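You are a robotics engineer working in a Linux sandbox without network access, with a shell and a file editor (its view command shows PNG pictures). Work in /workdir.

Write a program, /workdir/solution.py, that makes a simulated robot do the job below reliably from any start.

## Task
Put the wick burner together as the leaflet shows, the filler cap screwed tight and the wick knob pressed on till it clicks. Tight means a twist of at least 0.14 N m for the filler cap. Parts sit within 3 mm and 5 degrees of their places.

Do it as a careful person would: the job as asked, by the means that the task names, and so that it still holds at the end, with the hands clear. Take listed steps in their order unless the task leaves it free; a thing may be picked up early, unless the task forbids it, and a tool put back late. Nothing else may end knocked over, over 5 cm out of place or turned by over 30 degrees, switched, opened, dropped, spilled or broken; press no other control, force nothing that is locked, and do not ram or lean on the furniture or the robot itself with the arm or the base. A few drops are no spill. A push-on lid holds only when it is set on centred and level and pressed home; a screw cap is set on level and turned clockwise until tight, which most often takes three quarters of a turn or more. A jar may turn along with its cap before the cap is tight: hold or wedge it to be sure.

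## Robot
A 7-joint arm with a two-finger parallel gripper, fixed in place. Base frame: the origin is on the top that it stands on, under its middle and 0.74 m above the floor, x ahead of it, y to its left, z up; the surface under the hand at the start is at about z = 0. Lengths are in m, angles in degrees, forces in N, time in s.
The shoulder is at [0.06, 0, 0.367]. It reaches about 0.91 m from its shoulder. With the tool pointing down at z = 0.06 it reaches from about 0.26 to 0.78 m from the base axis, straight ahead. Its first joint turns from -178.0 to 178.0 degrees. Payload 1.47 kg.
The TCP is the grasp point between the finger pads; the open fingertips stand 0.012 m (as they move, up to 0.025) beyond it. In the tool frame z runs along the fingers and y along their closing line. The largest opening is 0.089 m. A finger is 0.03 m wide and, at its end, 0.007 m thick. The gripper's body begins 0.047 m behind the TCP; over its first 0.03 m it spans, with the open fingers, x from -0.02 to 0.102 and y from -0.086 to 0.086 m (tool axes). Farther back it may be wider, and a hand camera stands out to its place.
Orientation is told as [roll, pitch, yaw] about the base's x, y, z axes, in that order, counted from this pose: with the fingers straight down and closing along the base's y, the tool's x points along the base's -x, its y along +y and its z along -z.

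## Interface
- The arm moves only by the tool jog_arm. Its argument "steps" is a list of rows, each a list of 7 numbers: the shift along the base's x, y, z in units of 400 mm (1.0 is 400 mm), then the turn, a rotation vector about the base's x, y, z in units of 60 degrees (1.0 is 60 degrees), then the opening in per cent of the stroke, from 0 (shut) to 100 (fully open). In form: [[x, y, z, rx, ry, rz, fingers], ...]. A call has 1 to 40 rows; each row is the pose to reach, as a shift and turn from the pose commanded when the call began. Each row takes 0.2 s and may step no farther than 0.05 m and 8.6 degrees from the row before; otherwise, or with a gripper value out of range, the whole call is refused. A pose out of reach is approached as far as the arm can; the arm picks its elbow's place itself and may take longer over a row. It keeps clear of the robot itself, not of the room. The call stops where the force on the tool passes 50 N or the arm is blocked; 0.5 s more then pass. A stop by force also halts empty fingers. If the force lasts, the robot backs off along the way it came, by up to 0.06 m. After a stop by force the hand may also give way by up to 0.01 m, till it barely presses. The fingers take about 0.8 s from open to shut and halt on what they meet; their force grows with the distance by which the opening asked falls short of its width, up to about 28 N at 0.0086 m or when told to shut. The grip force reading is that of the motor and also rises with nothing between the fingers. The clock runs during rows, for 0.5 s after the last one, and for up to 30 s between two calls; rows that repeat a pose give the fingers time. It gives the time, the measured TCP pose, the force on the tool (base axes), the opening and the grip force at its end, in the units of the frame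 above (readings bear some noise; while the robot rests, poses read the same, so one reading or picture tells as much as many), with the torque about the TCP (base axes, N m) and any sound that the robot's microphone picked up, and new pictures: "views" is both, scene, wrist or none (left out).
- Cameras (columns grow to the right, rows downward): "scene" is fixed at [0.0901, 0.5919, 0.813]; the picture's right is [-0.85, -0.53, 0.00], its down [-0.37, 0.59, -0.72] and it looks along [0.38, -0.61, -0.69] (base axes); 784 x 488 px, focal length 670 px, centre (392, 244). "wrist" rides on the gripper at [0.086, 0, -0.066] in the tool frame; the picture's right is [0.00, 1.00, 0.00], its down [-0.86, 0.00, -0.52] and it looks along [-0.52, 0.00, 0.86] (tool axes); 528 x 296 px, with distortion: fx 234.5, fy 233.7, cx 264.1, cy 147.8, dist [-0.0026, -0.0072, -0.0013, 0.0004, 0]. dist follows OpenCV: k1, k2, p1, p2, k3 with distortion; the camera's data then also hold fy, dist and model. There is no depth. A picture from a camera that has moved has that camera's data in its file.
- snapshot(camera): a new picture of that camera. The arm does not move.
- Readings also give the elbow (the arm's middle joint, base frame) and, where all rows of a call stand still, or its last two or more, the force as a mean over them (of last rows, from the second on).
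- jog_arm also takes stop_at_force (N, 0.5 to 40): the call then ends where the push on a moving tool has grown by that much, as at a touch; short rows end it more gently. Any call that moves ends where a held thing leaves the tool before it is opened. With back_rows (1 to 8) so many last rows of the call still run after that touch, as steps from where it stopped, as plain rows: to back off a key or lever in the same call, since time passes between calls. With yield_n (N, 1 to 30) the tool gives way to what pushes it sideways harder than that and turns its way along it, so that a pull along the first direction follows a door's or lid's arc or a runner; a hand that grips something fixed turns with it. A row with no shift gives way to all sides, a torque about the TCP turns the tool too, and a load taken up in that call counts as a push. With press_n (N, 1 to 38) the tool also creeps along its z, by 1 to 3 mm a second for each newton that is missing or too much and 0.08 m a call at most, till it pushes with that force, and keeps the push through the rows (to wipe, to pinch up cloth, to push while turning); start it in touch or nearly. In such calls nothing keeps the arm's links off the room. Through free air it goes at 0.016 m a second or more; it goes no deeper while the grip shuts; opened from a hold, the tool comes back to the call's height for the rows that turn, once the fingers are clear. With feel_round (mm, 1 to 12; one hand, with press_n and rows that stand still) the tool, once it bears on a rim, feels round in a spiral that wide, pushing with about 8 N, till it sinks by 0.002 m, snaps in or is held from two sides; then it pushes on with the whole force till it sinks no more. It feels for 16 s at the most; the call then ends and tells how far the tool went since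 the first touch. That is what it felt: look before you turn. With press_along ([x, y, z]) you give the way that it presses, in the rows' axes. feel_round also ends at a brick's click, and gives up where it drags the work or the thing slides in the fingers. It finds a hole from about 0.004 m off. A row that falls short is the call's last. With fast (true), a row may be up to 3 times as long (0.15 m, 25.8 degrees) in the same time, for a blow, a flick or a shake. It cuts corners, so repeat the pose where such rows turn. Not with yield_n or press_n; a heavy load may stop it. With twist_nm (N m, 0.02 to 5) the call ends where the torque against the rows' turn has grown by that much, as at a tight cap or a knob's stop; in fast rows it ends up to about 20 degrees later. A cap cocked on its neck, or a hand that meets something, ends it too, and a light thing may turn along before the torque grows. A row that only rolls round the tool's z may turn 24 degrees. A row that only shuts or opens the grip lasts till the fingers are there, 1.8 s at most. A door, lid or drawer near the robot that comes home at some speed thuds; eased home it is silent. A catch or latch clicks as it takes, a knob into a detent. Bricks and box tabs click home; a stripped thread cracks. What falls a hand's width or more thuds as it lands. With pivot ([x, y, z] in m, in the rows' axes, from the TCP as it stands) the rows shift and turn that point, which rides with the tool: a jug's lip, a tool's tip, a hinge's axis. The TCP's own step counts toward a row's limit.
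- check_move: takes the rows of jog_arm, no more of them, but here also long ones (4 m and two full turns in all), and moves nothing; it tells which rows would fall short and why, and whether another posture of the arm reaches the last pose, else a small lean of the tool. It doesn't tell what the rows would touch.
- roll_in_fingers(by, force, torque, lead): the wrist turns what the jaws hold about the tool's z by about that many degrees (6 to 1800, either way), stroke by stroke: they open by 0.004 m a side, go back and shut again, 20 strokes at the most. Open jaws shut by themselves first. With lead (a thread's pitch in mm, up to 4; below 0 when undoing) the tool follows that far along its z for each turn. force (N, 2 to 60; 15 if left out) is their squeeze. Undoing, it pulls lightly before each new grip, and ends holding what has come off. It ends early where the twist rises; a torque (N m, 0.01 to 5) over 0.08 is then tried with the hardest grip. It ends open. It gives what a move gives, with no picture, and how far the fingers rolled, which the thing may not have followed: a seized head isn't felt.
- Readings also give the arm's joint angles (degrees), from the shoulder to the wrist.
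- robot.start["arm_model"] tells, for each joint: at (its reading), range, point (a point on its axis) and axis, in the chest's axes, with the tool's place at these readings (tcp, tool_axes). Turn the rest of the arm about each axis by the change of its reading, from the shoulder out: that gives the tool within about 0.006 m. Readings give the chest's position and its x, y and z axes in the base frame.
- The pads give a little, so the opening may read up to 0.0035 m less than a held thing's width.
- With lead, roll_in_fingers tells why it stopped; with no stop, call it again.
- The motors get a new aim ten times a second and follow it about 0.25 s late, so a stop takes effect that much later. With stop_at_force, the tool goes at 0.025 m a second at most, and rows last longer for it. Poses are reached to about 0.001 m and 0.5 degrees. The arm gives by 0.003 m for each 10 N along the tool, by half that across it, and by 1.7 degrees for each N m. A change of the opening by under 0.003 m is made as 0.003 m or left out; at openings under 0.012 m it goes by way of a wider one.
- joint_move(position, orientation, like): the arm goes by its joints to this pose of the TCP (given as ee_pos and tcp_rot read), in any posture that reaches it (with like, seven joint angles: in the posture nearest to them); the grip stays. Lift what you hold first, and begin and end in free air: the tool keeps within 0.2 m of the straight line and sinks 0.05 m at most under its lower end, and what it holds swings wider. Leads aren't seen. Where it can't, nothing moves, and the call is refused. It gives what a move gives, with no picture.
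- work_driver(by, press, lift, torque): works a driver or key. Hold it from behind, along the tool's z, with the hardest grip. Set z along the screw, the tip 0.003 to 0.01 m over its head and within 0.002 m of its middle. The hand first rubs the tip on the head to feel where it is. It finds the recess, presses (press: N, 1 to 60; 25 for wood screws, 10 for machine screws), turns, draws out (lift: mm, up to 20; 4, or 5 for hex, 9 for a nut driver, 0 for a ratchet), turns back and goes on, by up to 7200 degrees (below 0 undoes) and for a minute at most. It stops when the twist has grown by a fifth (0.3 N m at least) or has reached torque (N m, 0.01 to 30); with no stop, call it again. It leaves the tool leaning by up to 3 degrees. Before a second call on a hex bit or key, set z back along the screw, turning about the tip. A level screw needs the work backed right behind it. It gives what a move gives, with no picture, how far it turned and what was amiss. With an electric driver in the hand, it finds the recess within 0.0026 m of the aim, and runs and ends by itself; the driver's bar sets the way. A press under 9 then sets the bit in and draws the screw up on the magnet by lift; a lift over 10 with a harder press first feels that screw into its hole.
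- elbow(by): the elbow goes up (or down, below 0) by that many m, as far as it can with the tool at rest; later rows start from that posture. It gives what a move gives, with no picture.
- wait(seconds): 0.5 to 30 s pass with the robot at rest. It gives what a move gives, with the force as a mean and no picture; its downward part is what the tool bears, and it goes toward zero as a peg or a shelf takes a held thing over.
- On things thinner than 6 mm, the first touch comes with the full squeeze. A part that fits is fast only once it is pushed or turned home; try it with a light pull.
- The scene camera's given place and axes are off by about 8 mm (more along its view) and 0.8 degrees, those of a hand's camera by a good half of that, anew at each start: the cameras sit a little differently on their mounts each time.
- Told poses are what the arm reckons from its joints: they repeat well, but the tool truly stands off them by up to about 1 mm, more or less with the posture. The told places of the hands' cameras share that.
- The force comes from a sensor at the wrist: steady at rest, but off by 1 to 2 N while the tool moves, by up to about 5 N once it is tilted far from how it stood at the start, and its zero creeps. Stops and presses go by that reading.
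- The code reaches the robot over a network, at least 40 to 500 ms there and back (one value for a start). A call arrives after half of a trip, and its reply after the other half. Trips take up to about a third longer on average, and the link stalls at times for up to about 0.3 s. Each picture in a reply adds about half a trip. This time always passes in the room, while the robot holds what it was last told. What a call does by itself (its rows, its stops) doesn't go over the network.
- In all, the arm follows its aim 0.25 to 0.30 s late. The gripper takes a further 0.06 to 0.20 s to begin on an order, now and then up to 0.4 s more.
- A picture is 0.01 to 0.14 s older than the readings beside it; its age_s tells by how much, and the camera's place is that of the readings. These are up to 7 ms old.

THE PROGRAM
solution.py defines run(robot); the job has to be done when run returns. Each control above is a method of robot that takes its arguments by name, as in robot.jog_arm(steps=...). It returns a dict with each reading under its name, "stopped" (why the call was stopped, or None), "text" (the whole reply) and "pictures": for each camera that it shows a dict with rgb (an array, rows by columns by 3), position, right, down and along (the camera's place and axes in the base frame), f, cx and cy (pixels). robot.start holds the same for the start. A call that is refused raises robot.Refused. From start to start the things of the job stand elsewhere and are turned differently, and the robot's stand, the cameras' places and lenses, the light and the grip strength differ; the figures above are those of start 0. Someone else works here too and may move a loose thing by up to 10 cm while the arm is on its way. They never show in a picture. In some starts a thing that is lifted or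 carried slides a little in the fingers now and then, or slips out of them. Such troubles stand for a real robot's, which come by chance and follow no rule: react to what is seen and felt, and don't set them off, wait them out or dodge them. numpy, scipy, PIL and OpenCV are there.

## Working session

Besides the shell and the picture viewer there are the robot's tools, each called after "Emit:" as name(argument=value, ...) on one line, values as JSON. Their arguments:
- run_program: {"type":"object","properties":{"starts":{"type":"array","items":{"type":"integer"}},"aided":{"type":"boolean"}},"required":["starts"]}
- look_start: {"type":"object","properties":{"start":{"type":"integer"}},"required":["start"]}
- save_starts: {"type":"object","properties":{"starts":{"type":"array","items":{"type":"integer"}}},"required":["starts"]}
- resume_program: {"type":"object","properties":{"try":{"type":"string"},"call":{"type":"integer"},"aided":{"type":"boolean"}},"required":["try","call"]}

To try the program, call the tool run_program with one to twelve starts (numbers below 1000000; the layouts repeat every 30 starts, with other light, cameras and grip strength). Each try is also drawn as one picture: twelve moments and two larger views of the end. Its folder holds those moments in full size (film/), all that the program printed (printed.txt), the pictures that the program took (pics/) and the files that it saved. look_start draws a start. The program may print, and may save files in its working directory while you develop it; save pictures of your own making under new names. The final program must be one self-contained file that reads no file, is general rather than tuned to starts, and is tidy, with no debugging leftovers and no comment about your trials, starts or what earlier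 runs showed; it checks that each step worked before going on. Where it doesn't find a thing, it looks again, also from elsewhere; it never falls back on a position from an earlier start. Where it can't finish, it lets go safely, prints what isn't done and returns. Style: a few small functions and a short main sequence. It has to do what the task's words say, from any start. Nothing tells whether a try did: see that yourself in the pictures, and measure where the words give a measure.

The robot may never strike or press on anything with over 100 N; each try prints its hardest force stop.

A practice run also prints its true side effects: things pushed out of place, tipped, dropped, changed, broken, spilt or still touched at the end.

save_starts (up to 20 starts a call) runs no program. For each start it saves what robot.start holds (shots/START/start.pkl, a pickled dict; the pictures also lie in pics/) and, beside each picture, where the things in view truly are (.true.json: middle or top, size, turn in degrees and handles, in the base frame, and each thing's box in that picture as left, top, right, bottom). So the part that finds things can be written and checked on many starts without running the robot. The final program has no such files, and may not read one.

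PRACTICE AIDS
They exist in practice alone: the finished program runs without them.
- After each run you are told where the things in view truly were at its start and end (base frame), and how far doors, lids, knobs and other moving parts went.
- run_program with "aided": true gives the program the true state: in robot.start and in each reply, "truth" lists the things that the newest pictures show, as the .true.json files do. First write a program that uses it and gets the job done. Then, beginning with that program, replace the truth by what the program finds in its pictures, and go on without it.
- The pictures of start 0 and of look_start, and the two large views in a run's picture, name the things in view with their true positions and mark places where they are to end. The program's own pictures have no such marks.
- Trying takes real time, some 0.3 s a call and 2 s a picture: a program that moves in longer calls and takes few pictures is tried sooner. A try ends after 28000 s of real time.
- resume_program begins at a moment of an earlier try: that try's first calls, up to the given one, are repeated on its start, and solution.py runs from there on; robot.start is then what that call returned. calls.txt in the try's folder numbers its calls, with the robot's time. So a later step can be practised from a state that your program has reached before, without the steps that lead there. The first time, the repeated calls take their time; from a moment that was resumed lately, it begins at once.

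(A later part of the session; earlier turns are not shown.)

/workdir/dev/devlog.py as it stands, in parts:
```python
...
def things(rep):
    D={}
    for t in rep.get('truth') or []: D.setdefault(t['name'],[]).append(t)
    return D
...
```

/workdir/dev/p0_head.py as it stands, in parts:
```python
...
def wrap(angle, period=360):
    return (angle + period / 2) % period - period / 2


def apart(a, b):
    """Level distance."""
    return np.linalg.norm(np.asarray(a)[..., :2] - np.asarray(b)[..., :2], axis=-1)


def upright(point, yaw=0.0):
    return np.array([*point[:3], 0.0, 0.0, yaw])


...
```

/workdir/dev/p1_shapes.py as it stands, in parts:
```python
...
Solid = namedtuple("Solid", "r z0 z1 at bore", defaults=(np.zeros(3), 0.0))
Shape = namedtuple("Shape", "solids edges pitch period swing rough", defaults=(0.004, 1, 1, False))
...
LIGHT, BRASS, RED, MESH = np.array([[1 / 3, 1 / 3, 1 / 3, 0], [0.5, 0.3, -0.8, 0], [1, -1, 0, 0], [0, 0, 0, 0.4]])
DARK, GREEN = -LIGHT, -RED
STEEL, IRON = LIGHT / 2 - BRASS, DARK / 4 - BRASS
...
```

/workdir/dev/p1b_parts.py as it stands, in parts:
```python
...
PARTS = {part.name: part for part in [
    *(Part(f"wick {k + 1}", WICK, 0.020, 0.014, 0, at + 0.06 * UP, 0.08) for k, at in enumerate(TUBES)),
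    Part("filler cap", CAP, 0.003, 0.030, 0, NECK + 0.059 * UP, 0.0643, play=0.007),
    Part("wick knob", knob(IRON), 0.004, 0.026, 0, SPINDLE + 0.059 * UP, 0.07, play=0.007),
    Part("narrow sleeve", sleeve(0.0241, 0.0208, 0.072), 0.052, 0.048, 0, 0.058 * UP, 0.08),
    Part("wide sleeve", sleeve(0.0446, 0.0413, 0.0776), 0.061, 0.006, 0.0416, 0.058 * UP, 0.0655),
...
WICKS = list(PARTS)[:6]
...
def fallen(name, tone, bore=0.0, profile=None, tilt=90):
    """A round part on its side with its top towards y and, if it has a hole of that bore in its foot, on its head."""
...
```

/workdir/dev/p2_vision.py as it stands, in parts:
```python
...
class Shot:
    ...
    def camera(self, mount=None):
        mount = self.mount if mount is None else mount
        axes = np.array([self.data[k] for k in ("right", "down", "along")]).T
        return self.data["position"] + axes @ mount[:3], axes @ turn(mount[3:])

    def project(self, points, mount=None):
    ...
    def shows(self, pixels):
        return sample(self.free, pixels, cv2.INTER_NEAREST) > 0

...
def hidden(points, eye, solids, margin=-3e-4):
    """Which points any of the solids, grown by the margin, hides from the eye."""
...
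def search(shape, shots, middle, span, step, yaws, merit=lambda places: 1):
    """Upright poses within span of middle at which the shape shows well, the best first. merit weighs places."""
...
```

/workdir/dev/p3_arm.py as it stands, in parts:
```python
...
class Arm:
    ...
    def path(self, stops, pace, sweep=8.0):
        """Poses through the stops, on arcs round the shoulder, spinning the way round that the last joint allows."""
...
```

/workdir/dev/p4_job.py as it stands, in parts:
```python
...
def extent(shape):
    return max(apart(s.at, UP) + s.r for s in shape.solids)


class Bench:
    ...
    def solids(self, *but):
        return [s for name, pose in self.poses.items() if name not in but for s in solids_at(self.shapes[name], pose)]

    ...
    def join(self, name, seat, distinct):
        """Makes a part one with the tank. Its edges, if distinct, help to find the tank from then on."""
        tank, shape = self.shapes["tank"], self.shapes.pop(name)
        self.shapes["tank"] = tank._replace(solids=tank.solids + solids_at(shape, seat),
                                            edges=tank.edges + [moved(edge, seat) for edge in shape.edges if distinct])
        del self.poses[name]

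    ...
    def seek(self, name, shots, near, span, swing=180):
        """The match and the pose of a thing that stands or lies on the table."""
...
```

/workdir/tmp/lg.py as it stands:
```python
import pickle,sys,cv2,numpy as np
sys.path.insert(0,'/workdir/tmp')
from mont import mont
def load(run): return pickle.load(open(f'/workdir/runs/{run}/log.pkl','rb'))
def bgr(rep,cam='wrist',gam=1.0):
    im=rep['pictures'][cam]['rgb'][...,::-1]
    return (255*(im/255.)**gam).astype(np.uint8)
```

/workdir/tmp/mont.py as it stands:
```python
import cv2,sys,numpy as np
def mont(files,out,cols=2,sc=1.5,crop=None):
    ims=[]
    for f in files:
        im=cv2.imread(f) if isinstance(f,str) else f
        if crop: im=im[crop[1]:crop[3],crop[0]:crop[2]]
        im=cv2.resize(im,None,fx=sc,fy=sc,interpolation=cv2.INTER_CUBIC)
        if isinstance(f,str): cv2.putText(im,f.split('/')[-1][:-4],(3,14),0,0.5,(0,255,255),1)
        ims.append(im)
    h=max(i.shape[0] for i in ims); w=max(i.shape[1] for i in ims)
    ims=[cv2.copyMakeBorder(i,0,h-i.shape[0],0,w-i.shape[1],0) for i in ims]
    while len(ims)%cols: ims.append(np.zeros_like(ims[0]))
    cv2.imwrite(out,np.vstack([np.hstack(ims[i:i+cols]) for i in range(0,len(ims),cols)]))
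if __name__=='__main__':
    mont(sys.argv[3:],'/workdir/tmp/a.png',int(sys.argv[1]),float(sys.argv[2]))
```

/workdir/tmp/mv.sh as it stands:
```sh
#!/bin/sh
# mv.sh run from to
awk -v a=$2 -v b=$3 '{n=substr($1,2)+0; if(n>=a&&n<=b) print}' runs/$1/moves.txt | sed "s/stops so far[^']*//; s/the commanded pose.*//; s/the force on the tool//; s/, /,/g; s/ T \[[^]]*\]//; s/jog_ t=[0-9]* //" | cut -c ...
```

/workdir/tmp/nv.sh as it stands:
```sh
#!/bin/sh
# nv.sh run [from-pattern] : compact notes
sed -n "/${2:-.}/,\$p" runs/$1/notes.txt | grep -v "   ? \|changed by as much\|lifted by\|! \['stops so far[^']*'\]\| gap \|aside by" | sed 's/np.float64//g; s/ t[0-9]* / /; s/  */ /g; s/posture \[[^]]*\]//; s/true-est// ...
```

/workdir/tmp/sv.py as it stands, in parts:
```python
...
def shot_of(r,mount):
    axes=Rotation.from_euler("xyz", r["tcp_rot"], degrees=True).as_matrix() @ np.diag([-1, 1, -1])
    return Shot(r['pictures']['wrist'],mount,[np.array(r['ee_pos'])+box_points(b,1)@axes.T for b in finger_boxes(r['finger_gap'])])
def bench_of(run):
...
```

```bash
cd /workdir && cat > tmp/sl2.py <<'EOF'
import glob,re,sys,pickle,numpy as np
sys.path.insert(0,'tmp')
from lg import load
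TRUE={'narrow sleeve':'narrow burner sleeve','wide sleeve':'wide burner sleeve'}
for d in sorted(sum([glob.glob('runs/0%s_*'%k) for k in sys.argv[1:]],[])):
    M=[l for l in open(d+'/moves.txt') if 'left the tool' in l]
    if not M: continue
    N=open(d+'/notes.txt').read().split('\n'); L=[r for t,r in load(d[5:]) if isinstance(r,dict) and 'call' in r]
    for m in M:
        n=int(m.split()[0][1:]); pos=eval(re.search(r'\[[^]]*\]',m).group())
        name=[re.search(r't\d+ (.*) look',l).group(1) for l in N if ' look ' in l and int(l.split()[0][1:])<n][-1]
        tn=TRUE.get(name,'stove wick' if name[-1].isdigit() else name)
        nxt=[int(l.split()[0][1:]) for l in N if ' gap ' in l and int(l.split()[0][1:])>n][:1] or [9999]
        T=[t for r in L if n<r['call']<nxt[0] for t in r.get('truth') or [] if t['name']==tn and (tn!='stove wick' or t['tilt']>20)]
        t=T[-1] if T else None
        print(d[5:8],d[14:],name,'at',np.round(pos,2),'->',t and (np.round(t['centre'],2),t['tilt'],'moved %.2f'%np.hypot(*(np.array(t['centre'][:2])-pos[:2]))))
EOF
python tmp/sl2.py 25 26 30 31 | sed 's/array//'; python - <<'EOF'
import glob,re,collections
S=collections.defaultdict(list)
for d in sorted(glob.glob('/workdir/runs/03[01]_*')+glob.glob('/workdir/runs/02[56]_*')):
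    N=open(d+'/notes.txt').read().split('\n'); name=None
    for i,l in enumerate(N):
        if '=====' in l: name=l.split('===== ')[1]; name='wick' if name[-1].isdigit() else name
        if 'foot above seat' in l and not any('aside at' in k for k in N[i-4:i]):
            f=float(l.split('seat ')[1].split()[0]); a=[k for k in N[i:i+4] if 'after feeling' in k]
            S[name].append((f,float(a[0].split()[-1]) if a else None))
for n,v in S.items():
    print(n,len(v),'direct',sorted(f for f,a in v if a is None)[::max(1,len(v)//8)]+[max(f for f,a in v if a is None)],'felt',[(f,a) for f,a in v if a is not None])
EOF
```

```text
025 61 wick knob at [ 0.13 -0.37  0.06] -> (([ 0.11, -0.35,  0.01]), 78, 'moved 0.03')
025 62 flame spreader at [0.75 0.09 0.08] -> (([0.74, 0.08, 0.01]), 0, 'moved 0.01')
025 76 filler cap at [ 0.52 -0.27  0.06] -> (([ 0.52, -0.27,  0.01]), 0, 'moved 0.00')
025 78 wind shield at [ 0.25 -0.16  0.14] -> (([ 0.28, -0.12,  0.05]), 0, 'moved 0.06')
026 103 narrow sleeve at [0.57 0.43 0.11] -> (([0.56, 0.44, 0.04]), 0, 'moved 0.01')
026 103 pan support at [0.72 0.15 0.3 ] -> (([0.73, 0.09, 0.01]), 0, 'moved 0.07')
026 75 wind shield at [ 0.24 -0.2   0.41] -> (([-0.  , -0.31,  0.05]), 180, 'moved 0.27')
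026 82 pan support at [0.69 0.37 0.11] -> (([0.64, 0.35, 0.01]), 0, 'moved 0.05')
026 90 filler cap at [0.78 0.01 0.33] -> (([0.8 , 0.02, 0.01]), 180, 'moved 0.02')
026 90 filler cap at [ 0.64 -0.31  0.32] -> (([ 0.66, -0.28,  0.01]), 180, 'moved 0.03')
026 90 filler cap at [ 0.66 -0.28  0.11] -> None
026 90 filler cap at [ 0.64 -0.27  0.06] -> (([ 0.64, -0.27,  0.01]), 180, 'moved 0.00')
026 93 wide sleeve at [ 0.71 -0.08  0.34] -> (([-0.9 ,  1.93, -0.7 ]), 90, 'moved 2.58')
026 94 wide sleeve at [ 0.69 -0.07  0.33] -> (([ 0.68, -0.11,  0.04]), 0, 'moved 0.04')
026 95 filler cap at [0.81 0.07 0.06] -> (([0.81, 0.07, 0.01]), 0, 'moved 0.00')
030 122 wick knob at [ 0.5  -0.17  0.33] -> (([ 0.83, -0.3 ,  0.01]), 78, 'moved 0.35')
030 126 flame spreader at [ 0.36 -0.53  0.34] -> (([ 0.47, -0.5 ,  0.01]), 0, 'moved 0.12')
030 126 flame spreader at [ 0.47 -0.5   0.23] -> (([ 0.46, -0.54,  0.01]), 0, 'moved 0.04')
030 129 narrow sleeve at [ 0.68 -0.36  0.16] -> (([ 0.56, -0.41,  0.03]), 89, 'moved 0.13')
030 130 wick knob at [ 0.6  -0.22  0.13] -> (([ 0.6 , -0.1 ,  0.01]), 79, 'moved 0.11')
031 136 filler cap at [ 0.62 -0.28  0.11] -> None
031 136 filler cap at [ 0.62 -0.29  0.06] -> (([ 0.63, -0.3 ,  0.01]), 180, 'moved 0.02')
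031 136 filler cap at [ 0.46 -0.24  0.11] -> (([ 0.46, -0.24,  0.01]), 0, 'moved 0.00')
031 137 wick 5 at [ 0.51 -0.17  0.35] -> (([ 0.53, -0.19,  0.01]), 90, 'moved 0.02')
031 140 narrow sleeve at [ 0.64 -0.05  0.37] -> (([ 0.59, -0.34,  0.02]), 90, 'moved 0.29')
031 140 wide sleeve at [ 0.69 -0.17  0.35] -> (([ 0.81, -0.3 ,  0.04]), 180, 'moved 0.18')
031 141 wick 6 at [0.52 0.   0.35] -> (([0.52, 0.01, 0.01]), 90, 'moved 0.01')
031 142 filler cap at [0.46 0.55 0.24] -> (([0.47, 0.56, 0.01]), 180, 'moved 0.01')
031 142 pan support at [0.6  0.41 0.32] -> (([0.56, 0.46, 0.01]), 180, 'moved 0.07')
wick 276 direct [-1.1, -0.2, -0.1, 0.0, 0.1, 0.2, 0.2, 0.8, 4.1] felt [(19.0, 0.7), (18.8, -0.4), (11.4, -0.9), (12.6, -0.1), (18.2, -1.0), (18.8, 0.3), (19.2, -0.0), (18.0, -0.3), (18.3, -0.4), (17.8, -0.6), (17.7, -0.5), (18.0, -0.5), (19.0, 0.4), (17.9, -0.5), (17.9, -0.4), (20.1, -2.2)]
filler cap 45 direct [-1.0, -0.8, -0.5, -0.3, -0.2, -0.1, 0.2, 1.0, 8.6] felt [(5.0, -1.6), (3.6, 2.3), (5.5, 4.5), (2.8, 0.9), (5.6, -2.4), (5.0, -0.9), (4.7, -1.8)]
wick knob 41 direct [-1.3, 0.3, 0.4, 0.5, 0.6, 0.7, 2.8, 8.0, 8.3] felt [(10.3, 6.6), (10.5, -5.2), (10.3, 0.8), (9.3, 0.7)]
narrow sleeve 43 direct [-0.4, -0.1, 0.1, 0.1, 0.3, 0.5, 0.8, 21.3] felt [(7.4, 7.5), (28.5, 6.3), (6.5, 6.1), (27.4, 5.5), (5.6, 5.2), (5.0, 4.9), (22.3, -0.2), (21.8, 12.5)]
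wide sleeve 34 direct [-0.4, -0.2, -0.1, 0.0, 0.2, 0.3, 0.4, 1.7, 4.5, 4.7] felt []
flame spreader 34 direct [-0.4, -0.1, -0.1, -0.0, 0.1, 0.4, 0.4, 0.6, 1.7, 1.7] felt [(6.3, 3.7)]
wind shield 34 direct [-0.3, 0.0, 0.1, 0.3, 0.4, 0.5, 0.6, 0.8, 3.6, 3.6] felt [(5.2, 2.7)]
pan support 35 direct [-1.1, -0.5, -0.3, -0.1, -0.0, 0.1, 0.3, 3.5, 15.7] felt [(11.1, 4.3), (10.1, 6.1), (12.3, 7.9)]
```

```bash
cd /workdir && tmp/mv.sh 031_start135 266 280 190; echo ...;  tmp/mv.sh 031_start135 372 399 190 | sed 's/J \[.*\] {/{/; s/J \[[^]]*\]//'; grep -c . runs/031_start135/moves.txt; grep -h "crack" runs/0*/moves.txt | head -3
```

```text
#267 [0.4754,0.0103,0.0986] [0.0,16.1,31.7] F [0.6,-0.9,-0.2] gap 0.0304 27.9 J [19.2,24.4,-14.6,126.7,-1.7,44.1,154.7] {'stop_at_force': 4} 
#268 [0.4755,0.0103,0.0956] [0.0,16.1,31.7] F [0.2,-0.4,0.3] gap 0.0304 28.2 J [19.1,24.8,-14.6,126.7,-1.6,43.7,154.7] {'stop_at_force': 4} ["stopped in row 5:  changed by as much as was ask
#269 [0.4755,0.0107,0.0951] [-0.6,16.1,31.5] F [-0.1,-0.6,-0.3] gap 0.0304 27.7 J [19.6,24.8,-14.8,126.9,-2.0,43.2,155.3] {'stop_at_force': 4} ["stopped in row 4:  changed by as much as was 
#270 [0.4791,0.008,0.0886] [-0.6,16.1,27.6] F [0.9,-3.9,0.2] gap 0.0296 27.9 J [19.8,26.6,-15.7,125.6,0.3,43.3,156.9] {'press_n': 8,'press_along': [0,0,-1],'feel_round': 4} ['the tool went s
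#271 [0.4793,0.0093,0.0886] [-0.1,16.2,27.7] F [0.6,-0.7,0.0] gap 0.036 0.0 J [19.5,26.8,-15.4,125.2,0.7,43.7,156.5]  
#272 [0.4788,0.0095,0.1187] [-0.2,16.2,27.7] F [0.1,-0.7,0.2] gap 0.036 0.2 J [20.3,22.3,-16.4,125.5,-0.5,47.8,156.9]  
#273 [0.4783,0.0094,0.1784] [-0.4,16.2,27.7] F [0.0,-0.5,-0.5] gap 0.036 0.0 J [21.6,14.5,-17.7,124.4,-2.9,56.5,158.0]  
#275 [0.4774,0.0065,0.3007] [-0.1,0.0,129.2] F [0.3,-0.7,0.3] gap 0.036 0.1 J [25.2,-9.0,-23.5,130.4,-4.1,57.8,55.0]  
#276 [0.4752,0.0036,0.2035] [0.0,-0.1,-114.2] F [0.0,-0.8,0.1] gap 0.036 0.1 J [36.3,1.1,-35.7,138.3,0.9,40.9,-65.9]  
#277 [0.4747,0.0026,0.1066] [-0.1,-0.1,-114.2] F [0.3,-0.8,-0.1] gap 0.036 0.0 J [33.3,18.4,-30.5,139.7,21.4,25.9,-81.0]  
#278 [0.4756,0.0036,0.0883] [0.2,0.3,-113.7] F [0.2,-0.5,-0.1] gap 0.036 0.1 J [30.3,21.6,-26.6,139.3,25.7,22.9,-84.8] {'stop_at_force': 4} 
#279 [0.4751,0.0039,0.0887] [0.0,0.3,-113.7] F [-2.4,0.8,2.0] gap 0.0299 28.4 J [30.4,21.5,-26.7,139.4,25.5,23.1,-84.7]  
#280 [0.4758,0.0033,0.0889] [0.1,-0.3,-179.5] F [-3.1,0.0,6.8] gap 0.0299 27.9 J [42.3,25.0,-37.7,137.9,35.4,26.5,-25.7] {'twist_nm': 0.15,'press_n': 4} 
...
#372 [0.4756,0.0031,0.0847] [0.0,0.1,-179.7] F [1.1,-1.6,2.5] gap 0.0308 28.3 {'twist_nm': 0.15,'press_n': 4} 
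#373 [0.4748,0.0032,0.0832] [0.0,0.1,-179.1] F [0.0,-0.7,0.4] gap 0.0367 0.0   
#374 [0.4757,0.0028,0.088] [0.3,0.0,-114.1] F [0.6,-0.5,0.0] gap 0.0367 0.1   
#375 [0.4757,0.0032,0.0883] [0.3,0.1,-114.2] F [-0.1,-0.1,1.1] gap 0.0296 27.5   
#376 [0.4761,0.0029,0.0883] [-0.1,-0.1,-179.2] F [-0.4,-0.2,3.6] gap 0.0296 27.3 {'twist_nm': 0.15,'press_n': 4} 
#377 [0.4752,0.0024,0.0864] [-0.1,-0.1,-179.2] F [0.5,-0.4,0.2] gap 0.0372 0.0   
#378 [0.475,0.0036,0.0877] [-0.2,0.1,-113.9] F [0.7,-0.7,-0.1] gap 0.0372 0.0   
#379 [0.4752,0.0036,0.0879] [-0.2,0.1,-114.0] F [0.8,-0.5,0.5] gap 0.0299 27.7   
#380 [0.4752,0.0032,0.0879] [0.0,-0.2,-179.4] F [-1.5,-1.1,4.2] gap 0.0299 27.7 {'twist_nm': 0.15,'press_n': 4} 
#381 [0.4752,0.0032,0.0878] [0.0,-0.2,-179.4] F [0.2,-0.4,0.5] gap 0.0367 0.0   
#382 [0.4753,0.0036,0.0865] [0.2,0.0,-113.5] F [0.7,-0.5,0.5] gap 0.0367 0.0   
#383 [0.4754,0.0036,0.0865] [0.3,0.0,-113.6] F [0.8,-0.7,0.4] gap 0.0304 27.9   
#384 [0.4762,0.0033,0.0858] [-0.4,0.3,-179.5] F [1.6,0.2,2.5] gap 0.0304 27.6 {'twist_nm': 0.15,'press_n': 4} 
#385 [0.4754,0.0035,0.0838] [-0.1,-0.1,-179.0] F [0.7,-1.0,-0.1] gap 0.0372 0.1   
#386 [0.4751,0.0028,0.089] [0.0,0.1,-114.4] F [-0.2,-0.9,0.0] gap 0.0372 0.0   
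#387 [0.4753,0.0029,0.0894] [0.0,0.1,-114.4] F [-0.2,-0.4,2.7] gap 0.0292 28.2   
#388 [0.4752,0.0027,0.0894] [0.0,0.2,-179.1] F [0.1,-0.1,3.2] gap 0.0292 28.1 {'twist_nm': 0.15,'press_n': 4} 
#389 [0.4751,0.0029,0.0881] [0.0,0.2,-179.1] F [0.5,-0.6,0.2] gap 0.0372 0.1   
#390 [0.4757,0.0027,0.0872] [0.2,-0.1,-113.8] F [0.5,-0.6,0.1] gap 0.0372 0.1   
#391 [0.4757,0.0028,0.0873] [0.1,-0.1,-113.9] F [0.1,-0.3,0.4] gap 0.0308 28.1   
#392 [0.4761,0.0028,0.0863] [0.0,-0.2,-179.3] F [-0.9,-0.9,2.8] gap 0.0308 27.5 {'twist_nm': 0.15,'press_n': 4} 
#393 [0.4759,0.0029,0.0853] [0.0,-0.2,-179.3] F [0.6,-0.9,0.0] gap 0.0367 0.0   
#394 [0.475,0.0027,0.0877] [-0.3,0.2,-113.7] F [0.2,-0.8,-0.1] gap 0.0367 0.1   
#395 [0.4753,0.0029,0.0886] [-0.3,0.3,-113.8] F [0.0,-0.6,2.0] gap 0.0292 28.4   ['stopped in row 1:  passed its limit at 50 N (the readings are from
#397 [0.4749,0.0028,0.0882] [-0.2,0.3,-113.8] F [0.4,-0.9,0.1] gap 0.0364 0.1   
#398 [0.4751,0.0032,0.1483] [-0.2,0.3,-113.8] F [0.6,-1.0,0.0] gap 0.0364 0.2   
777
```

```bash
cd /workdir && for d in runs/02[56]_* runs/03[01]_*; do awk '/===== filler/{f=1} /===== wick knob/{f=0} f' $d/notes.txt | grep -E "foot above|after feeling|tight after|sector|TROUBLE|chose|hover by" | awk -v d=${d#runs/} '/chose/{c=$8" "$10} /hover by/{l=c} /foot above/{a=$6} /after feeling/{b=$5} /sector/{s=sprintf("%.0f",$4-$5)} /tight after/{t=$5} /TROUBLE/{n++} END{if (b!=""||n>0||t>1250||t<850) print d,"twist/lean",l,"foot",a,"felt",b,"sector",s,"tight",t,"troubles",n}'; done; grep -E "^#(27[0-9]|2[89][0-9]|3[0-9][0-9]|4[0-9][0-9]|5[0-2][0-9]|5[3-9][0-9]|6[0-9][0-9]|7[0-3][0-9]) " runs/031_start135/moves.txt | grep twist_nm | sed 's/.*\] F \[\([^]]*\)\] T \[\([^]]*\)\].*/\2/' | awk '{printf "%s ", $3}'; echo;  grep -E "^#(27[0-9]|2[89][0-9]|3[0-9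][0-9]|4[0-9][0-9]|5[0-9][0-9]|6[0-9][0-9]|7[0-3][0-9]) " runs/031_start135/moves.txt | grep twist_nm | awk '{printf "%s ", substr($6,4,3)}'; echo; grep -E "^#(6[3-9][0-9]) " runs/031_start135/moves.txt | sed -n '12,20p' | cut -c1-150
```

```text
025_start70 twist/lean  foot 0.2 felt  sector  tight  troubles 6
025_start76 twist/lean 23 -0 foot -0.2 felt  sector 75 tight 1125.0 troubles 1
025_start82 twist/lean -147 8 foot 5.0 felt -1.6 sector 75 tight  troubles 6
025_start89 twist/lean  foot  felt  sector  tight  troubles 
026_start103 twist/lean 149 8 foot 3.6 felt 2.3 sector 60 tight 1080.0 troubles 
026_start90 twist/lean 23 -0 foot -0.8 felt 4.5 sector  tight  troubles 6
026_start95 twist/lean 27 -15 foot 2.8 felt 0.9 sector 60 tight 1140.0 troubles 1
026_start96 twist/lean 33 0 foot 5.6 felt -2.4 sector 60 tight 1080.0 troubles 
026_start98 twist/lean  foot  felt  sector  tight  troubles 
030_start121 twist/lean 28 0 foot 1.0 felt  sector 60 tight 1260.0 troubles 
030_start122 twist/lean 29 0 foot 0.0 felt  sector 60 tight 1080.0 troubles 1
030_start124 twist/lean -150 8 foot -0.8 felt  sector 60 tight 1260.0 troubles 
030_start126 twist/lean 34 -0 foot -0.2 felt  sector 60 tight 1200.0 troubles 6
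030_start127 twist/lean -151 8 foot 5.0 felt -0.9 sector 60 tight 1079.9999999999998 troubles 
030_start129 twist/lean 26 -0 foot 0.2 felt  sector 65 tight 1300.0 troubles 
031_start135 twist/lean -154 16 foot 4.7 felt -1.8 sector 65 tight 845.0 troubles 3
031_start136 twist/lean 35 -0 foot -0.1 felt  sector 60 tight 1020.0 troubles 3
031_start137 twist/lean  foot  felt  sector  tight  troubles 
031_start139 twist/lean 32 0 foot 0.0 felt  sector 65 tight 1300.0 troubles 
031_start141 twist/lean  foot  felt  sector  tight  troubles 
031_start142 twist/lean -138 8 foot 0.0 felt  sector 60 tight 1200.0000000000002 troubles 1
0.03 -0.02 0.03 0.03 0.03 0.05 0.0 0.01 0.01 0.02 0.03 0.01 0.04 0.04 0.02 0.01 0.02 0.0 0.07 0.06 0.03 0.02 0.05 -0.02 0.03 0.0 0.01 0.0 -0.02 0.03 0.01 -0.01 0.06 0.03 0.01 0.0 0.01 0.02 -0.01 0.03 0.03 0.0 0.01 0.01 0.03 0.02 0.05 0.01 0.0 0.0 0.02 0.01 0.06 0.02 0.01 0.04 0.02 0.02 0.03 0.03 0.03 0.0 0.01 0.03 0.04 0.05 0.04 0.02 0.07 0.07 0.0 0.01 0.03 0.05 0.06 0.03 0.06 0.02 0.04 0.01 0.01 0.04 0.01 0.07 0.03 0.02 0.04 -0.03 0.05 0.03 0.03 0.04 0.03 0.04 0.04 0.03 0.04 0.04 0.05 0.04 0.05 0.05 0.02 0.15 -0.18 
889 851 851 856 862 863 859 865 859 877 86] 882 88] 885 86] 893 855 885 875 852 855 879 895 847 883 879 858 894 863 893 849 849 878 85] 85] 852 855 858 857 877 85] 85] 854 849 876 857 88] 846 879 879 896 853 881 855 866 879 849 877 855 895 892 879 863 893 863 88] 858 866 879 849 854 855 853 855 86] 847 884 896 885 854 86] 896 879 89] 851 879 895 96] 874 876 88] 871 871 873 866 871 858 868 859 87] 875 859 855 875 872 
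#641 jog_ t=1503 [0.4758, 0.004, 0.0884] [-0.5, -0.1, -113.9] F [0.9, 0.1, 0.3] T [0.0, 0.13, 0.01] gap 0.0376 0.0 J [-14.1, 19.7, 13.1, 139.4, -11.3,
#642 jog_ t=1505 [0.4761, 0.0039, 0.0895] [-0.3, 0.0, -113.9] F [0.3, 1.0, 3.5] T [-0.02, 0.03, 0.02] gap 0.0292 27.4 J [-14.1, 19.5, 13.1, 139.6, -11
#643 jog_ t=1508 [0.4758, 0.0037, 0.0895] [-0.1, -0.1, -178.8] F [-0.4, 0.7, 4.0] T [0.11, 0.06, 0.04] gap 0.0292 27.7 J [-0.2, 18.8, 0.6, 140.0, -0.4
#644 jog_ t=1510 [0.4757, 0.0036, 0.0886] [-0.1, 0.0, -179.0] F [0.8, -0.4, -0.2] T [0.07, 0.11, 0.01] gap 0.0372 0.0 J [-0.2, 18.9, 0.6, 140.0, -0.4,
#645 jog_ t=1513 [0.475, 0.0037, 0.0876] [0.2, -0.2, -113.9] F [0.3, -0.3, -0.3] T [0.06, 0.04, 0.0] gap 0.0372 0.1 J [-13.6, 19.5, 12.5, 140.1, -12.3
#646 jog_ t=1515 [0.475, 0.0036, 0.0879] [0.2, -0.2, -114.0] F [0.4, -0.3, 0.6] T [0.04, 0.07, 0.01] gap 0.0308 28.5 J [-13.6, 19.5, 12.5, 140.1, -12.
#647 jog_ t=1517 [0.4772, 0.0037, 0.096] [0.3, -0.2, -119.1] F [4.0, 0.0, 4.8] T [0.09, 0.06, -0.03] gap 0.0292 27.6 J [-12.8, 18.2, 12.1, 139.9, -10.
#648 jog_ t=1518 [0.4772, 0.0036, 0.0961] [0.3, 0.0, -121.0] F [3.5, 0.0, 2.8] T [0.08, 0.18, 0.03] gap 0.0292 27.8 J [-12.6, 18.1, 11.8, 140.0, -10.1
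#649 jog_ t=1520 [0.4772, 0.0036, 0.0961] [0.4, 0.1, -123.0] F [3.4, 0.5, 2.8] T [0.05, 0.17, 0.03] gap 0.0292 27.7 J [-12.2, 18.0, 11.5, 140.1, -9.7,
```

```bash
cd /workdir && tmp/nv.sh 031_start140 "===== narrow" 140 | grep -v "chose.*lean -19\|chose.*room 20.0" | head -48; tmp/nv.sh 031_start138 "===== wick 1" 150 | head -16; tmp/mv.sh 031_start142 855 859 220
```

```text
#447 ===== narrow sleeve
#451 narrow sleeve above 0.51 [0.671 0.074 0. ]  [-1.1 -0.7 0. ] tilt 0 yaw -178.0 [ 0. 0. 95.5] 
#454 narrow sleeve look 0.50 drawback 0 [0.671 0.074 0. ]  [-1.2 -1.1 0. ] tilt 0 yaw -178.0 [ 0. 0. 95.5] 
#462 ! ['heard: thud, thud', 'stopped in row 12: the held thing left the tool; the commanded pose is now the measured one']
#462 TROUBLE narrow sleeve the narrow sleeve has slipped away
#463 narrow sleeve trouble [0.671 0.074 0. ]  [ -82.2 -417.1 -10. ] tilt 84 yaw -157.0 [ 0. 0. 95.5] 
#468 narrow sleeve above 0.28 [ 0.604 -0.059 0. ]  [ -16.7 -280.3 -10. ] tilt 90 yaw -152.0 [0. 0. 0.3] 
#487 examined 5 [0.07, 0.07, 0.14, 0.14]
#487 narrow sleeve examined lying [ 0.595 -0.09 0. ]  [ -8.2 -248.5 -10. ] tilt 90 yaw -152.0 [ 0. 0. 157.1] 
#492 wide sleeve above 0.56 [ 0.696 -0.13 0. ]  [-0.3 -0.6 0. ] tilt 0 yaw 162.0 [ 0. 0. 95.5] 
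#495 wide sleeve look 0.49 drawback 0 [ 0.696 -0.13 0. ]  [-0.1 -1.4 0. ] tilt 0 yaw 162.0 [ 0. 0. 95.5] 
#503 ! ['heard: thud', 'stopped in row 7: the held thing left the tool; the commanded pose is now the measured one']
#503 TROUBLE narrow sleeve the wide sleeve has slipped away
#504 narrow sleeve trouble [ 0.595 -0.09 0. ]  [ -8.2 -248.5 -10. ] tilt 90 yaw -152.0 [ 0. 0. 157.1] 
#509 narrow sleeve above 0.35 [ 0.549 -0.146 0. ]  [ 37.8 -193.1 -10. ] tilt 90 yaw -152.0 [ 0. 0. 118.9] 
#509 check wide sleeve 0.25 [ -0.1092 0.0552 0. 0. 0. -100.1928]
#512 wide sleeve above 0.30 [ 0.831 -0.203 0. ]  [-22.4 -93.8 0. ] tilt 180 yaw -42.0 [ 0. 0. 90.2] 
#518 examined 1 [0.11, 0.11, 0.27, 0.23]
#518 wide sleeve examined lying [ 0.826 -0.183 0. ]  [ -17.1 -114.2 0. ] tilt 180 yaw -42.0 [ 0. 0. 26.9] 
#522 wide sleeve look 0.02 drawback 0 [ 0.822 -0.178 0. ]  [ -12.5 -119.4 0. ] tilt 180 yaw -42.0 [ 0. 0. 30.1] 
#525 TROUBLE narrow sleeve the grip missed
#526 narrow sleeve trouble [ 0.549 -0.146 0. ]  [ 37.8 -193.1 -10. ] tilt 90 yaw -152.0 [ 0. 0. 118.9] 
#533 narrow sleeve above 0.36 [ 0.493 -0.193 0. ]  [ 93.8 -145.5 -10. ] tilt 90 yaw -152.0 [ 0. 0. 96.6] 
#548 examined 4 [0.1, 0.1, 0.2, 0.19]
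#548 narrow sleeve examined lying [ 0.477 -0.161 0. ]  [ 109.9 -178.4 -10. ] tilt 90 yaw -152.0 [ -0. -0. -94.4] 
#548 TROUBLE narrow sleeve it is out of reach
#549 narrow sleeve trouble [ 0.477 -0.161 0. ]  [ 109.9 -178.4 -10. ] tilt 90 yaw -152.0 [ -0. -0. -94.4] 
#556 narrow sleeve above 0.37 [ 0.443 -0.262 0. ]  [143.8 -77.2 -10. ] tilt 90 yaw -152.0 [ 0. 0. -76.9] 
#563 examined 2 [0.14, 0.13, 0.23, 0.24]
#563 narrow sleeve examined lying [ 0.46 -0.275 0. ]  [126.7 -63.7 -10. ] tilt 90 yaw -152.0 [ 0. 0. 331.5] 
#563 TROUBLE narrow sleeve it is out of reach
#564 narrow sleeve trouble [ 0.46 -0.275 0. ]  [126.7 -63.7 -10. ] tilt 90 yaw -152.0 [ 0. 0. 331.5] 
#571 narrow sleeve above 0.49 [ 0.541 -0.353 0. ]  [ 45.8 13.8 -10. ] tilt 90 yaw -152.0 [ -0. -0. -151.8] 
#578 examined 2 [0.13, 0.11, 0.3, 0.28]
#578 narrow sleeve examined lying [ 0.562 -0.329 0. ]  [ 25.3 -9.8 -10. ] tilt 90 yaw -152.0 [ 0. 0. 166.6] 
#578 TROUBLE narrow sleeve it is out of reach
#579 narrow sleeve trouble [ 0.562 -0.329 0. ]  [ 25.3 -9.8 -10. ] tilt 90 yaw -152.0 [ 0. 0. 166.6] 
#587 narrow sleeve above 0.57 [ 0.593 -0.337 0. ]  [ -6. -1.7 -10. ] tilt 90 yaw -152.0 [ -0. -0. -152.8] 
#595 examined 2 [0.16, 0.16, 0.46, 0.45]
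#595 narrow sleeve examined lying [ 0.59 -0.334 0. ]  [ -2.8 -4.8 -10. ] tilt 90 yaw -152.0 [ 0. 0. 23.1] 
#595 TROUBLE narrow sleeve it is out of reach
#596 narrow sleeve trouble [ 0.59 -0.334 0. ]  [ -2.8 -4.8 -10. ] tilt 90 yaw -152.0 [ 0. 0. 23.1] 
#603 narrow sleeve above 0.45 [ 0.599 -0.327 0. ]  [-11.7 -11.5 -10. ] tilt 90 yaw -152.0 [ 0. 0. 62.8] 
#610 examined 2 [0.19, 0.19, 0.43, 0.43]
#610 narrow sleeve examined lying [ 0.588 -0.334 0. ]  [ -1.5 -5.2 -10. ] tilt 90 yaw -152.0 [ -0. -0. -154.2] 
#610 TROUBLE narrow sleeve it is out of reach
#611 narrow sleeve trouble [ 0.588 -0.334 0. ]  [ -1.5 -5.2 -10. ] tilt 90 yaw -152.0 [ -0. -0. -154.2] 
#615 cpu 91
#61 ===== wick 1
#65 chose #0 of 34 twist 8 lean 0 room 20.0  [ 2. -30. 7. 150. 4. 60. -12.]
#66 wick holder above 0.44 [0.288 0.027 0. ]  [ 0.3 -0.2 0. ] tilt 0 yaw -165.0 [ 0. 0. 14.2] 
#68 chose #0 of 46 twist 7 lean -15 room 6.9  [ -3. -16. 6. 170. -0. 41. -8.]
#69 wick 1 look 0.54 drawback 0 [ 0.258 -0. 0.004]  [ 0.3 1.4 -0. ] tilt 0 yaw -165.0 [0. 0. 0.] 
#72 TROUBLE wick 1 the fingers do not get round it
#73 wick 1 trouble [ 0.258 -0. 0.004]  [ 0.3 1.4 -0. ] tilt 0 yaw -165.0 [0. 0. 0.] 
#78 chose #0 of 34 twist -37 lean 0 room 20.0  [-12. -35. 6. 153. 4. 62. 33.]
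#79 wick holder above 0.55 [0.288 0.027 0. ]  [-0.3 0.2 0. ] tilt 0 yaw -165.0 [ 0. 0. 14.3] 
#81 chose #0 of 47 twist 7 lean -15 room 6.3  [ 1. -16. 1. 169. -3. 42. -6.]
#82 wick 1 look 0.61 drawback 0 [ 0.258 -0. 0.004]  [-0.2 1.1 0. ] tilt 0 yaw -165.0 [0. 0. 0.] 
#85 TROUBLE wick 1 the fingers do not get round it
#86 wick 1 trouble [ 0.258 -0. 0.004]  [-0.2 1.1 0. ] tilt 0 yaw -165.0 [0. 0. 0.] 
#91 chose #0 of 34 twist 8 lean 0 room 20.0  [ 6. -30. 4. 150. 2. 60. -10.]
#92 wick holder above 0.45 [0.287 0.027 0. ]  [1. 0.1 0. ] tilt 0 yaw -165.0 [ 0. 0. 14.3] 
#95 chose #0 of 46 twist -161 lean 24 room 6.1  [-46. -7. 59. 158. -3. 48. 163.]
#855 [0.703,0.405,0.071] [0.1,23.6,-140.8] F [-0.2,-0.2,0.0] gap 0.0 22.5 J [26.5,65.5,7.9,67.5,-7.3,24.0,-4.8]  
#856 [0.7157,0.4171,0.0331] [-0.1,24.0,-141.0] F [-0.1,-0.3,0.0] gap 0.0 23.2 J [27.5,75.6,8.0,54.9,-7.0,26.2,-5.6] {'stop_at_force': 4} 
#857 [0.6911,0.402,0.0329] [0.1,19.3,-140.7] F [-0.2,-0.3,-0.2] gap 0.0 22.6 J [27.4,70.0,7.3,63.5,-7.3,27.7,-4.6] {'stop_at_force': 10} ["stopped in row 10:  changed by as much as was asked; 
#858 [0.6977,0.4054,0.033] [-0.2,18.7,-140.8] F [-0.2,-0.3,-0.3] gap 0.0 23.4 J [27.5,72.4,7.6,58.4,-7.1,31.1,-5.1]  
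#859 [0.6982,0.4055,0.0727] [-0.1,18.8,-140.7] F [-0.1,-0.5,-0.2] gap 0.0 22.4 J [27.2,66.7,7.8,62.3,-7.0,32.8,-4.9]  
```

```bash
cd /workdir && python tmp/pv.py 031_start140:468,571,587,590,595,596 && cat tmp/pv.py && cat tmp/lg.py; tmp/mv.sh 031_start138 68 73 200
```

```text
# usage: pv.py run:call[,call..] ...  -> montage of wrist pictures
import sys; sys.path.insert(0,'/workdir/tmp')
from lg import *
ims=[]
for a in sys.argv[1:]:
    run,cs=a.split(':'); L=load(run)
    for c in cs.split(','):
        t,r=min([(t,r) for t,r in L if isinstance(r,dict) and 'call' in r],key=lambda e:abs(e[1]['call']-int(c)))
        im=bgr(r,gam=.75).copy(); cv2.putText(im,'%s #%d %s'%(run[9:],r['call'],t),(3,12),0,.45,(0,255,255),1); ims.append(im)
n=3 if len(ims)>4 or len(ims)==3 else 2
while len(ims)%n: ims.append(ims[0]*0)
cv2.imwrite('/workdir/tmp/a.png',np.vstack([np.hstack(ims[k:k+n]) for k in range(0,len(ims),n)]))
import pickle,sys,cv2,numpy as np
sys.path.insert(0,'/workdir/tmp')
from mont import mont
def load(run): return pickle.load(open(f'/workdir/runs/{run}/log.pkl','rb'))
def bgr(rep,cam='wrist',gam=1.0):
    im=rep['pictures'][cam]['rgb'][...,::-1]
    return (255*(im/255.)**gam).astype(np.uint8)
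#68 [0.2603,0.0015,0.132] [-0.3,-15.1,-170.0] F [0.2,0.2,0.1] gap 0.0241 0.0 J [-3.1,-15.9,5.7,169.7,-0.2,41.2,-7.5]  
#70 [0.2617,-0.0008,0.0873] [0.1,-15.0,-170.2] F [-0.1,0.0,0.2] gap 0.0241 0.0 J [-4.8,-2.5,6.0,169.6,-4.4,27.8,-4.5]  
#71 [0.2609,0.0009,0.0608] [0.2,-14.9,-170.2] F [-0.1,0.1,-0.1] gap 0.0241 0.2 J [-4.9,5.9,5.0,168.9,-9.3,20.1,-0.6] {'stop_at_force': 4} ["stopped in row 9:  changed by as much as was asked; 
#72 [0.2614,0.0008,0.0605] [0.2,-14.9,-170.2] F [0.3,0.4,-0.1] gap 0.0241 0.1 J [-5.0,6.1,5.0,168.8,-9.3,20.0,-0.6] {'stop_at_force': 4} ["stopped in row 2:  changed by as much as was asked; 
```

View /workdir/tmp/a.png

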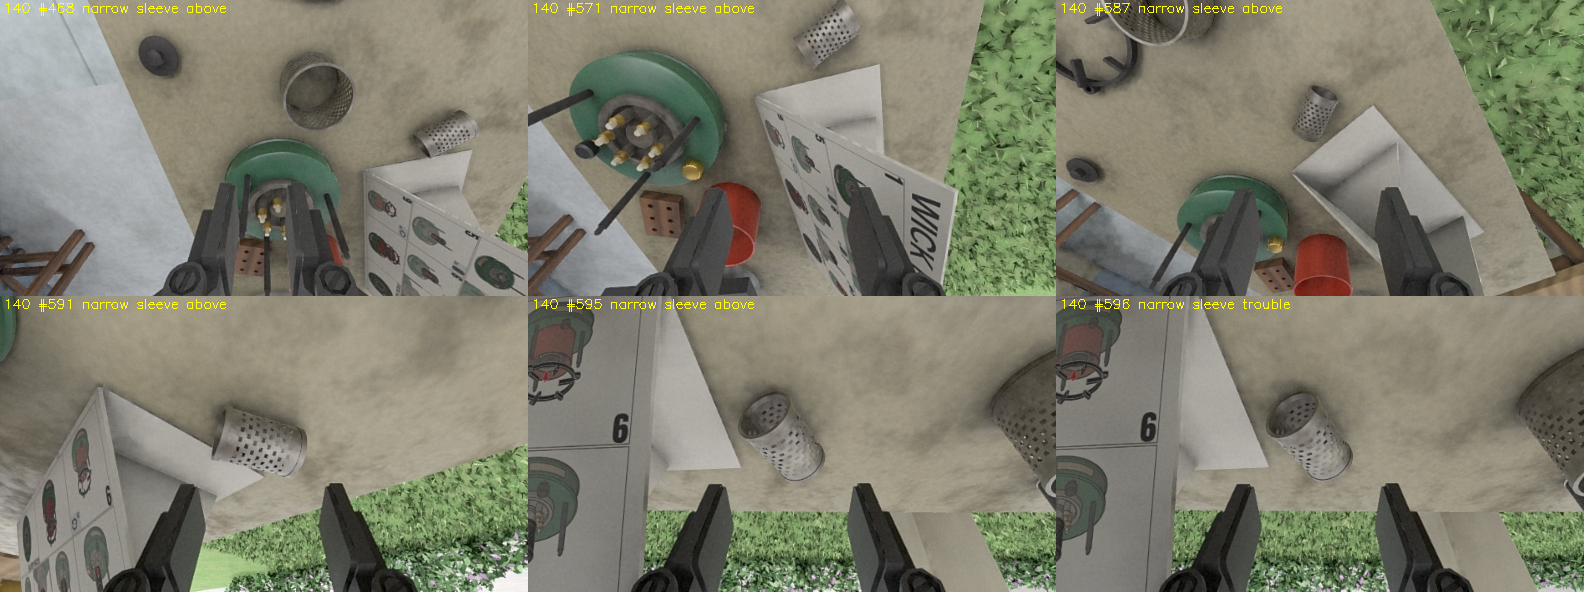

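```bash
cd /workdir && python tmp/zoom.py "narrow burner sleeve" 60 031_start140:591,595,610,606 && cat tmp/zoom.py | head -20; python - <<'EOF'
import sys,glob; sys.path.insert(0,'/workdir/tmp')
from lg import *
for d in sorted(glob.glob('/workdir/runs/02[5-9]_*')+glob.glob('/workdir/runs/03*')):
    try: L=load(d.split('/')[-1])
    except Exception: continue
    C={}
    for t,r in L:
        if isinstance(r,dict) and 'call' in r:
            for x in r.get('truth') or []:
                if x.get('tilt',0)>60 and x['name']!='leaflet' and 0<x['centre'][2]<0.07: C.setdefault((x['name'],int(round(x['tilt']/90)*90)),[]).append(r['call'])
    if C: print(d.split('/')[-1],{k:(len(v),v[0],v[-1]) for k,v in C.items()})
EOF
```

```text
# zoom.py run "truth name" half calls : zoomed crops round a thing
import sys; sys.path.insert(0,'/workdir/tmp')
from sv import *
ims=[]
for a in sys.argv[3:]:
    run,cs=a.split(':'); L=load(run); m=[r for t,r in L if t=='mount'][0]; h=int(sys.argv[2])
    for c in cs.split(','):
        t,r=min([(t,r) for t,r in L if isinstance(r,dict) and 'call' in r],key=lambda e:abs(e[1]['call']-int(c)))
        T=things(r).get(sys.argv[1])
        if not T: continue
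        px=shot_of(r,m).project(np.array(T[0]['centre']))
        im=cv2.getRectSubPix(np.ascontiguousarray(bgr(r,gam=.6)),(2*h,2*h),tuple(map(float,px)))
        im=cv2.resize(im,(260,260),interpolation=cv2.INTER_CUBIC); cv2.putText(im,'#%d t%d y%d'%(r['call'],T[0]['tilt'],T[0]['yaw']),(3,12),0,.45,(0,255,255),1); ims.append(im)
n=min(6,len(ims))
while len(ims)%n: ims.append(ims[0]*0)
cv2.imwrite('/workdir/tmp/a.png',np.vstack([np.hstack(ims[k:k+n]) for k in range(0,len(ims),n)]))
025_start61 {('wick knob', 90): (21, 354, 470)}
026_start75 {('wind shield', 180): (10, 557, 587)}
026_start90 {('filler cap', 180): (11, 265, 391)}
026_start93 {('wide burner sleeve', 90): (1, 475, 475)}
027_start1 {('filler cap', 90): (30, 111, 306)}
027_start15 {('narrow burner sleeve', 90): (12, 240, 300)}
027_start7 {('narrow burner sleeve', 90): (7, 188, 223)}
028_start17 {('wind shield', 90): (279, 99, 1125), ('narrow burner sleeve', 90): (208, 394, 1125), ('wide burner sleeve', 90): (138, 657, 1125)}
028_start20 {('wind shield', 90): (12, 84, 150)}
028_start32 {('wind shield', 90): (109, 89, 791)}
029_start0 {('narrow burner sleeve', 90): (20, 454, 579), ('wide burner sleeve', 90): (5, 557, 579)}
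029_start15 {('filler cap', 90): (113, 115, 838), ('narrow burner sleeve', 90): (28, 679, 771)}
029_start31 {('filler cap', 90): (4, 113, 129)}
029_start33 {('filler cap', 90): (5, 129, 144)}
030_start122 {('wick knob', 90): (33, 469, 688)}
030_start129 {('narrow burner sleeve', 90): (28, 481, 582)}
030_start130 {('wick knob', 90): (78, 406, 686)}
031_start136 {('filler cap', 180): (21, 331, 513), ('filler cap', 90): (6, 415, 435)}
031_start137 {('stove wick', 90): (22, 195, 272)}
031_start140 {('narrow burner sleeve', 90): (38, 463, 611), ('wide burner sleeve', 180): (28, 504, 611)}
031_start141 {('stove wick', 90): (22, 228, 310)}
031_start142 {('filler cap', 180): (14, 265, 338), ('filler cap', 90): (12, 439, 498), ('pan support', 180): (30, 876, 988)}
```

View /workdir/tmp/a.png

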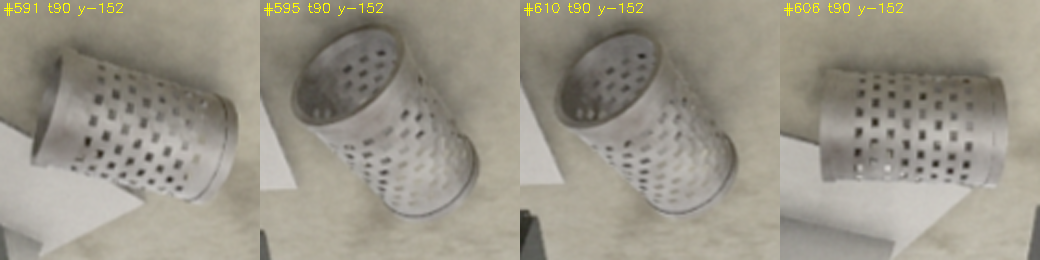

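```bash
cd /workdir && cat > tmp/ly.py <<'EOF'
import sys,glob,pickle; sys.path.insert(0,'/workdir/tmp')
from sv import *
def episodes(runs,name,every,tilt=90):
    tn=TRUE.get(name,name)
    for run in runs:
        b,T,L,m=bench_of(run); K={}; k=0
        for t,r in L:
            if not(isinstance(r,dict) and 'call' in r): continue
            th=things(r); K.update(th)
            x=[x for x in th.get(tn,[]) if abs(x['tilt']-tilt)<15 and 0<x['centre'][2]<.07 and (x['centre'][2]<.05 or 'shield' in tn)]
            if not x or not (t.endswith('above') or t=='scan'): continue
            s=shot_of(r,m); c=np.array(x[0]['centre'])
            if not s.shows(s.project(c[None,None]))[0,0]: continue
            k+=1
            if k%every: continue
            b.poses={'tank':upright([*K['stove tank'][0]['centre'][:2],0],K['stove tank'][0]['yaw']-90),'leaflet':b.poses['leaflet']}
            for o in [*PARTS,'wick holder']:
                on=TRUE.get(o,o)
                if o!=name and o not in WICKS and on in K and K[on][0]['foot_top_z'][0]<.01: b.poses[o]=upright([*K[on][0]['centre'][:2],0],K[on][0]['yaw'] if o=='wick holder' else 0)
            if hidden(c[None],s.camera()[0],b.solids(),0)[0]: continue
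            yield run,r['call'],t,b,s,upright([*c[:2],0],x[0]['yaw'])
def judge(b,name,s,pose,shape):
    b.shapes[name]=shape
    t,p=b.seek(name,[s],pose,.006)
    b.shapes['x']=Shape([Solid(extent(shape)+.002,0,shape.solids[0].z1+.003)],[]); b.poses['x']=pose
    f,q=b.seek(name,[s],pose,.2); del b.poses['x']
    return t,f,1e3*apart(p,pose),wrap(p[5]-pose[5],180)
if __name__=='__main__':
    name=sys.argv[1]; runs=sys.argv[3:]
    tones={'dark':DARK,'mesh':MESH,'m+steel':MESH-BRASS,'m+2iron':MESH/2+2*IRON,'m-2b':MESH/2-2*BRASS}
    print(list(tones))
    for run,call,t,b,s,pose in episodes(runs,name,int(sys.argv[2])):
        print(run[:3],run[9:],call,t[-5:],'%.2f'%np.linalg.norm(s.camera()[0]-pose[:3]),' | '.join('%.2f/%.2f %2.0f %3.0f'%judge(b,name,s,pose,fallen(name,tone)[0].shape._replace(period=180)) for tone in tones.values()),flush=True)
EOF
(timeout 550 python tmp/ly.py "narrow sleeve" 4 031_start140 030_start129 027_start15 > tmp/o1.txt & timeout 550 python tmp/ly.py "narrow sleeve" 5 029_start0 029_start15 027_start7 > tmp/o2.txt; timeout 300 python tmp/ly.py "wide sleeve" 12 028_start17 029_start0 > tmp/o3.txt; wait; cat tmp/o1.txt tmp/o2.txt tmp/o3.txt)
```

```text
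['dark', 'mesh', 'm+steel', 'm+2iron', 'm-2b']
031 140 487 above 0.44 0.42/0.37  3   0 | 0.50/0.29  3   0 | 0.52/0.17  3   0 | 0.60/0.30  3   0 | 0.48/0.27  1   3
031 140 533 above 0.45 0.42/0.36  9   1 | 0.54/0.54  6  -8 | 0.63/0.54  6  -8 | 0.62/0.51  7  -9 | 0.60/0.38  2   2
031 140 563 above 0.32 0.65/0.51  2   1 | 0.75/0.52  2   1 | 0.75/0.43  2   1 | 0.75/0.44  2   1 | 0.68/0.32  2   1
031 140 587 above 0.38 0.55/0.45  6  -1 | 0.66/0.37  1   1 | 0.72/0.40  1   1 | 0.69/0.39  1   0 | 0.69/0.38  1   1
031 140 606 above 0.24 0.45/0.29  5   3 | 0.53/0.35  4   3 | 0.57/0.29  4   3 | 0.58/0.31  4   2 | 0.46/0.32  4   2
['dark', 'mesh', 'm+steel', 'm+2iron', 'm-2b']
029 0 485 above 0.47 0.37/0.41  2  -3 | 0.50/0.41  2  -3 | 0.58/0.45  2  -3 | 0.66/0.38  2  -4 | 0.56/0.33  2  -4
029 15 696 above 0.47 0.52/0.30  6  -7 | 0.59/0.42  3   3 | 0.65/0.49  3   3 | 0.67/0.42  3   2 | 0.64/0.28  3   3
029 15 742 scan 0.68 0.55/0.32  5  -1 | 0.63/0.56  5  -0 | 0.68/0.57  5  -0 | 0.73/0.45  5  -0 | 0.63/0.52  5  -0
029 15 767 above 0.22 0.55/0.43  1   0 | 0.66/0.41  1  -0 | 0.66/0.41  1   0 | 0.68/0.36  1   0 | 0.55/0.28  2  -0
['dark', 'mesh', 'm+steel', 'm+2iron', 'm-2b']
028 17 690 scan 0.53 0.31/0.43  3  -2 | 0.45/0.24  3  -1 | 0.58/0.24  2   3 | 0.59/0.33  2   0 | 0.53/0.20  1   3
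028 17 768 scan 0.44 0.23/0.43 11 -82 | 0.46/0.33  4  86 | 0.47/0.34  5  86 | 0.48/0.32  4  85 | 0.54/0.28  1  -1
028 17 840 scan 0.62 0.39/0.29  6 -84 | 0.40/0.45  7  -1 | 0.45/0.48  6  -1 | 0.50/0.43  6  -1 | 0.44/0.50  7  -1
028 17 902 scan 0.44 0.23/0.44  8  -2 | 0.45/0.29  3  89 | 0.47/0.30  4  88 | 0.48/0.37  3 -90 | 0.54/0.21  0  -1
028 17 973 scan 0.44 0.10/0.46  6   4 | 0.52/0.43  1  -0 | 0.62/0.44  1  -0 | 0.54/0.42  2   0 | 0.60/0.42  1   0
028 17 1032 above 0.69 0.34/0.40  3  23 | 0.42/0.22  4   9 | 0.41/0.21  4   9 | 0.36/0.32  4   9 | 0.30/0.14 14  27
```

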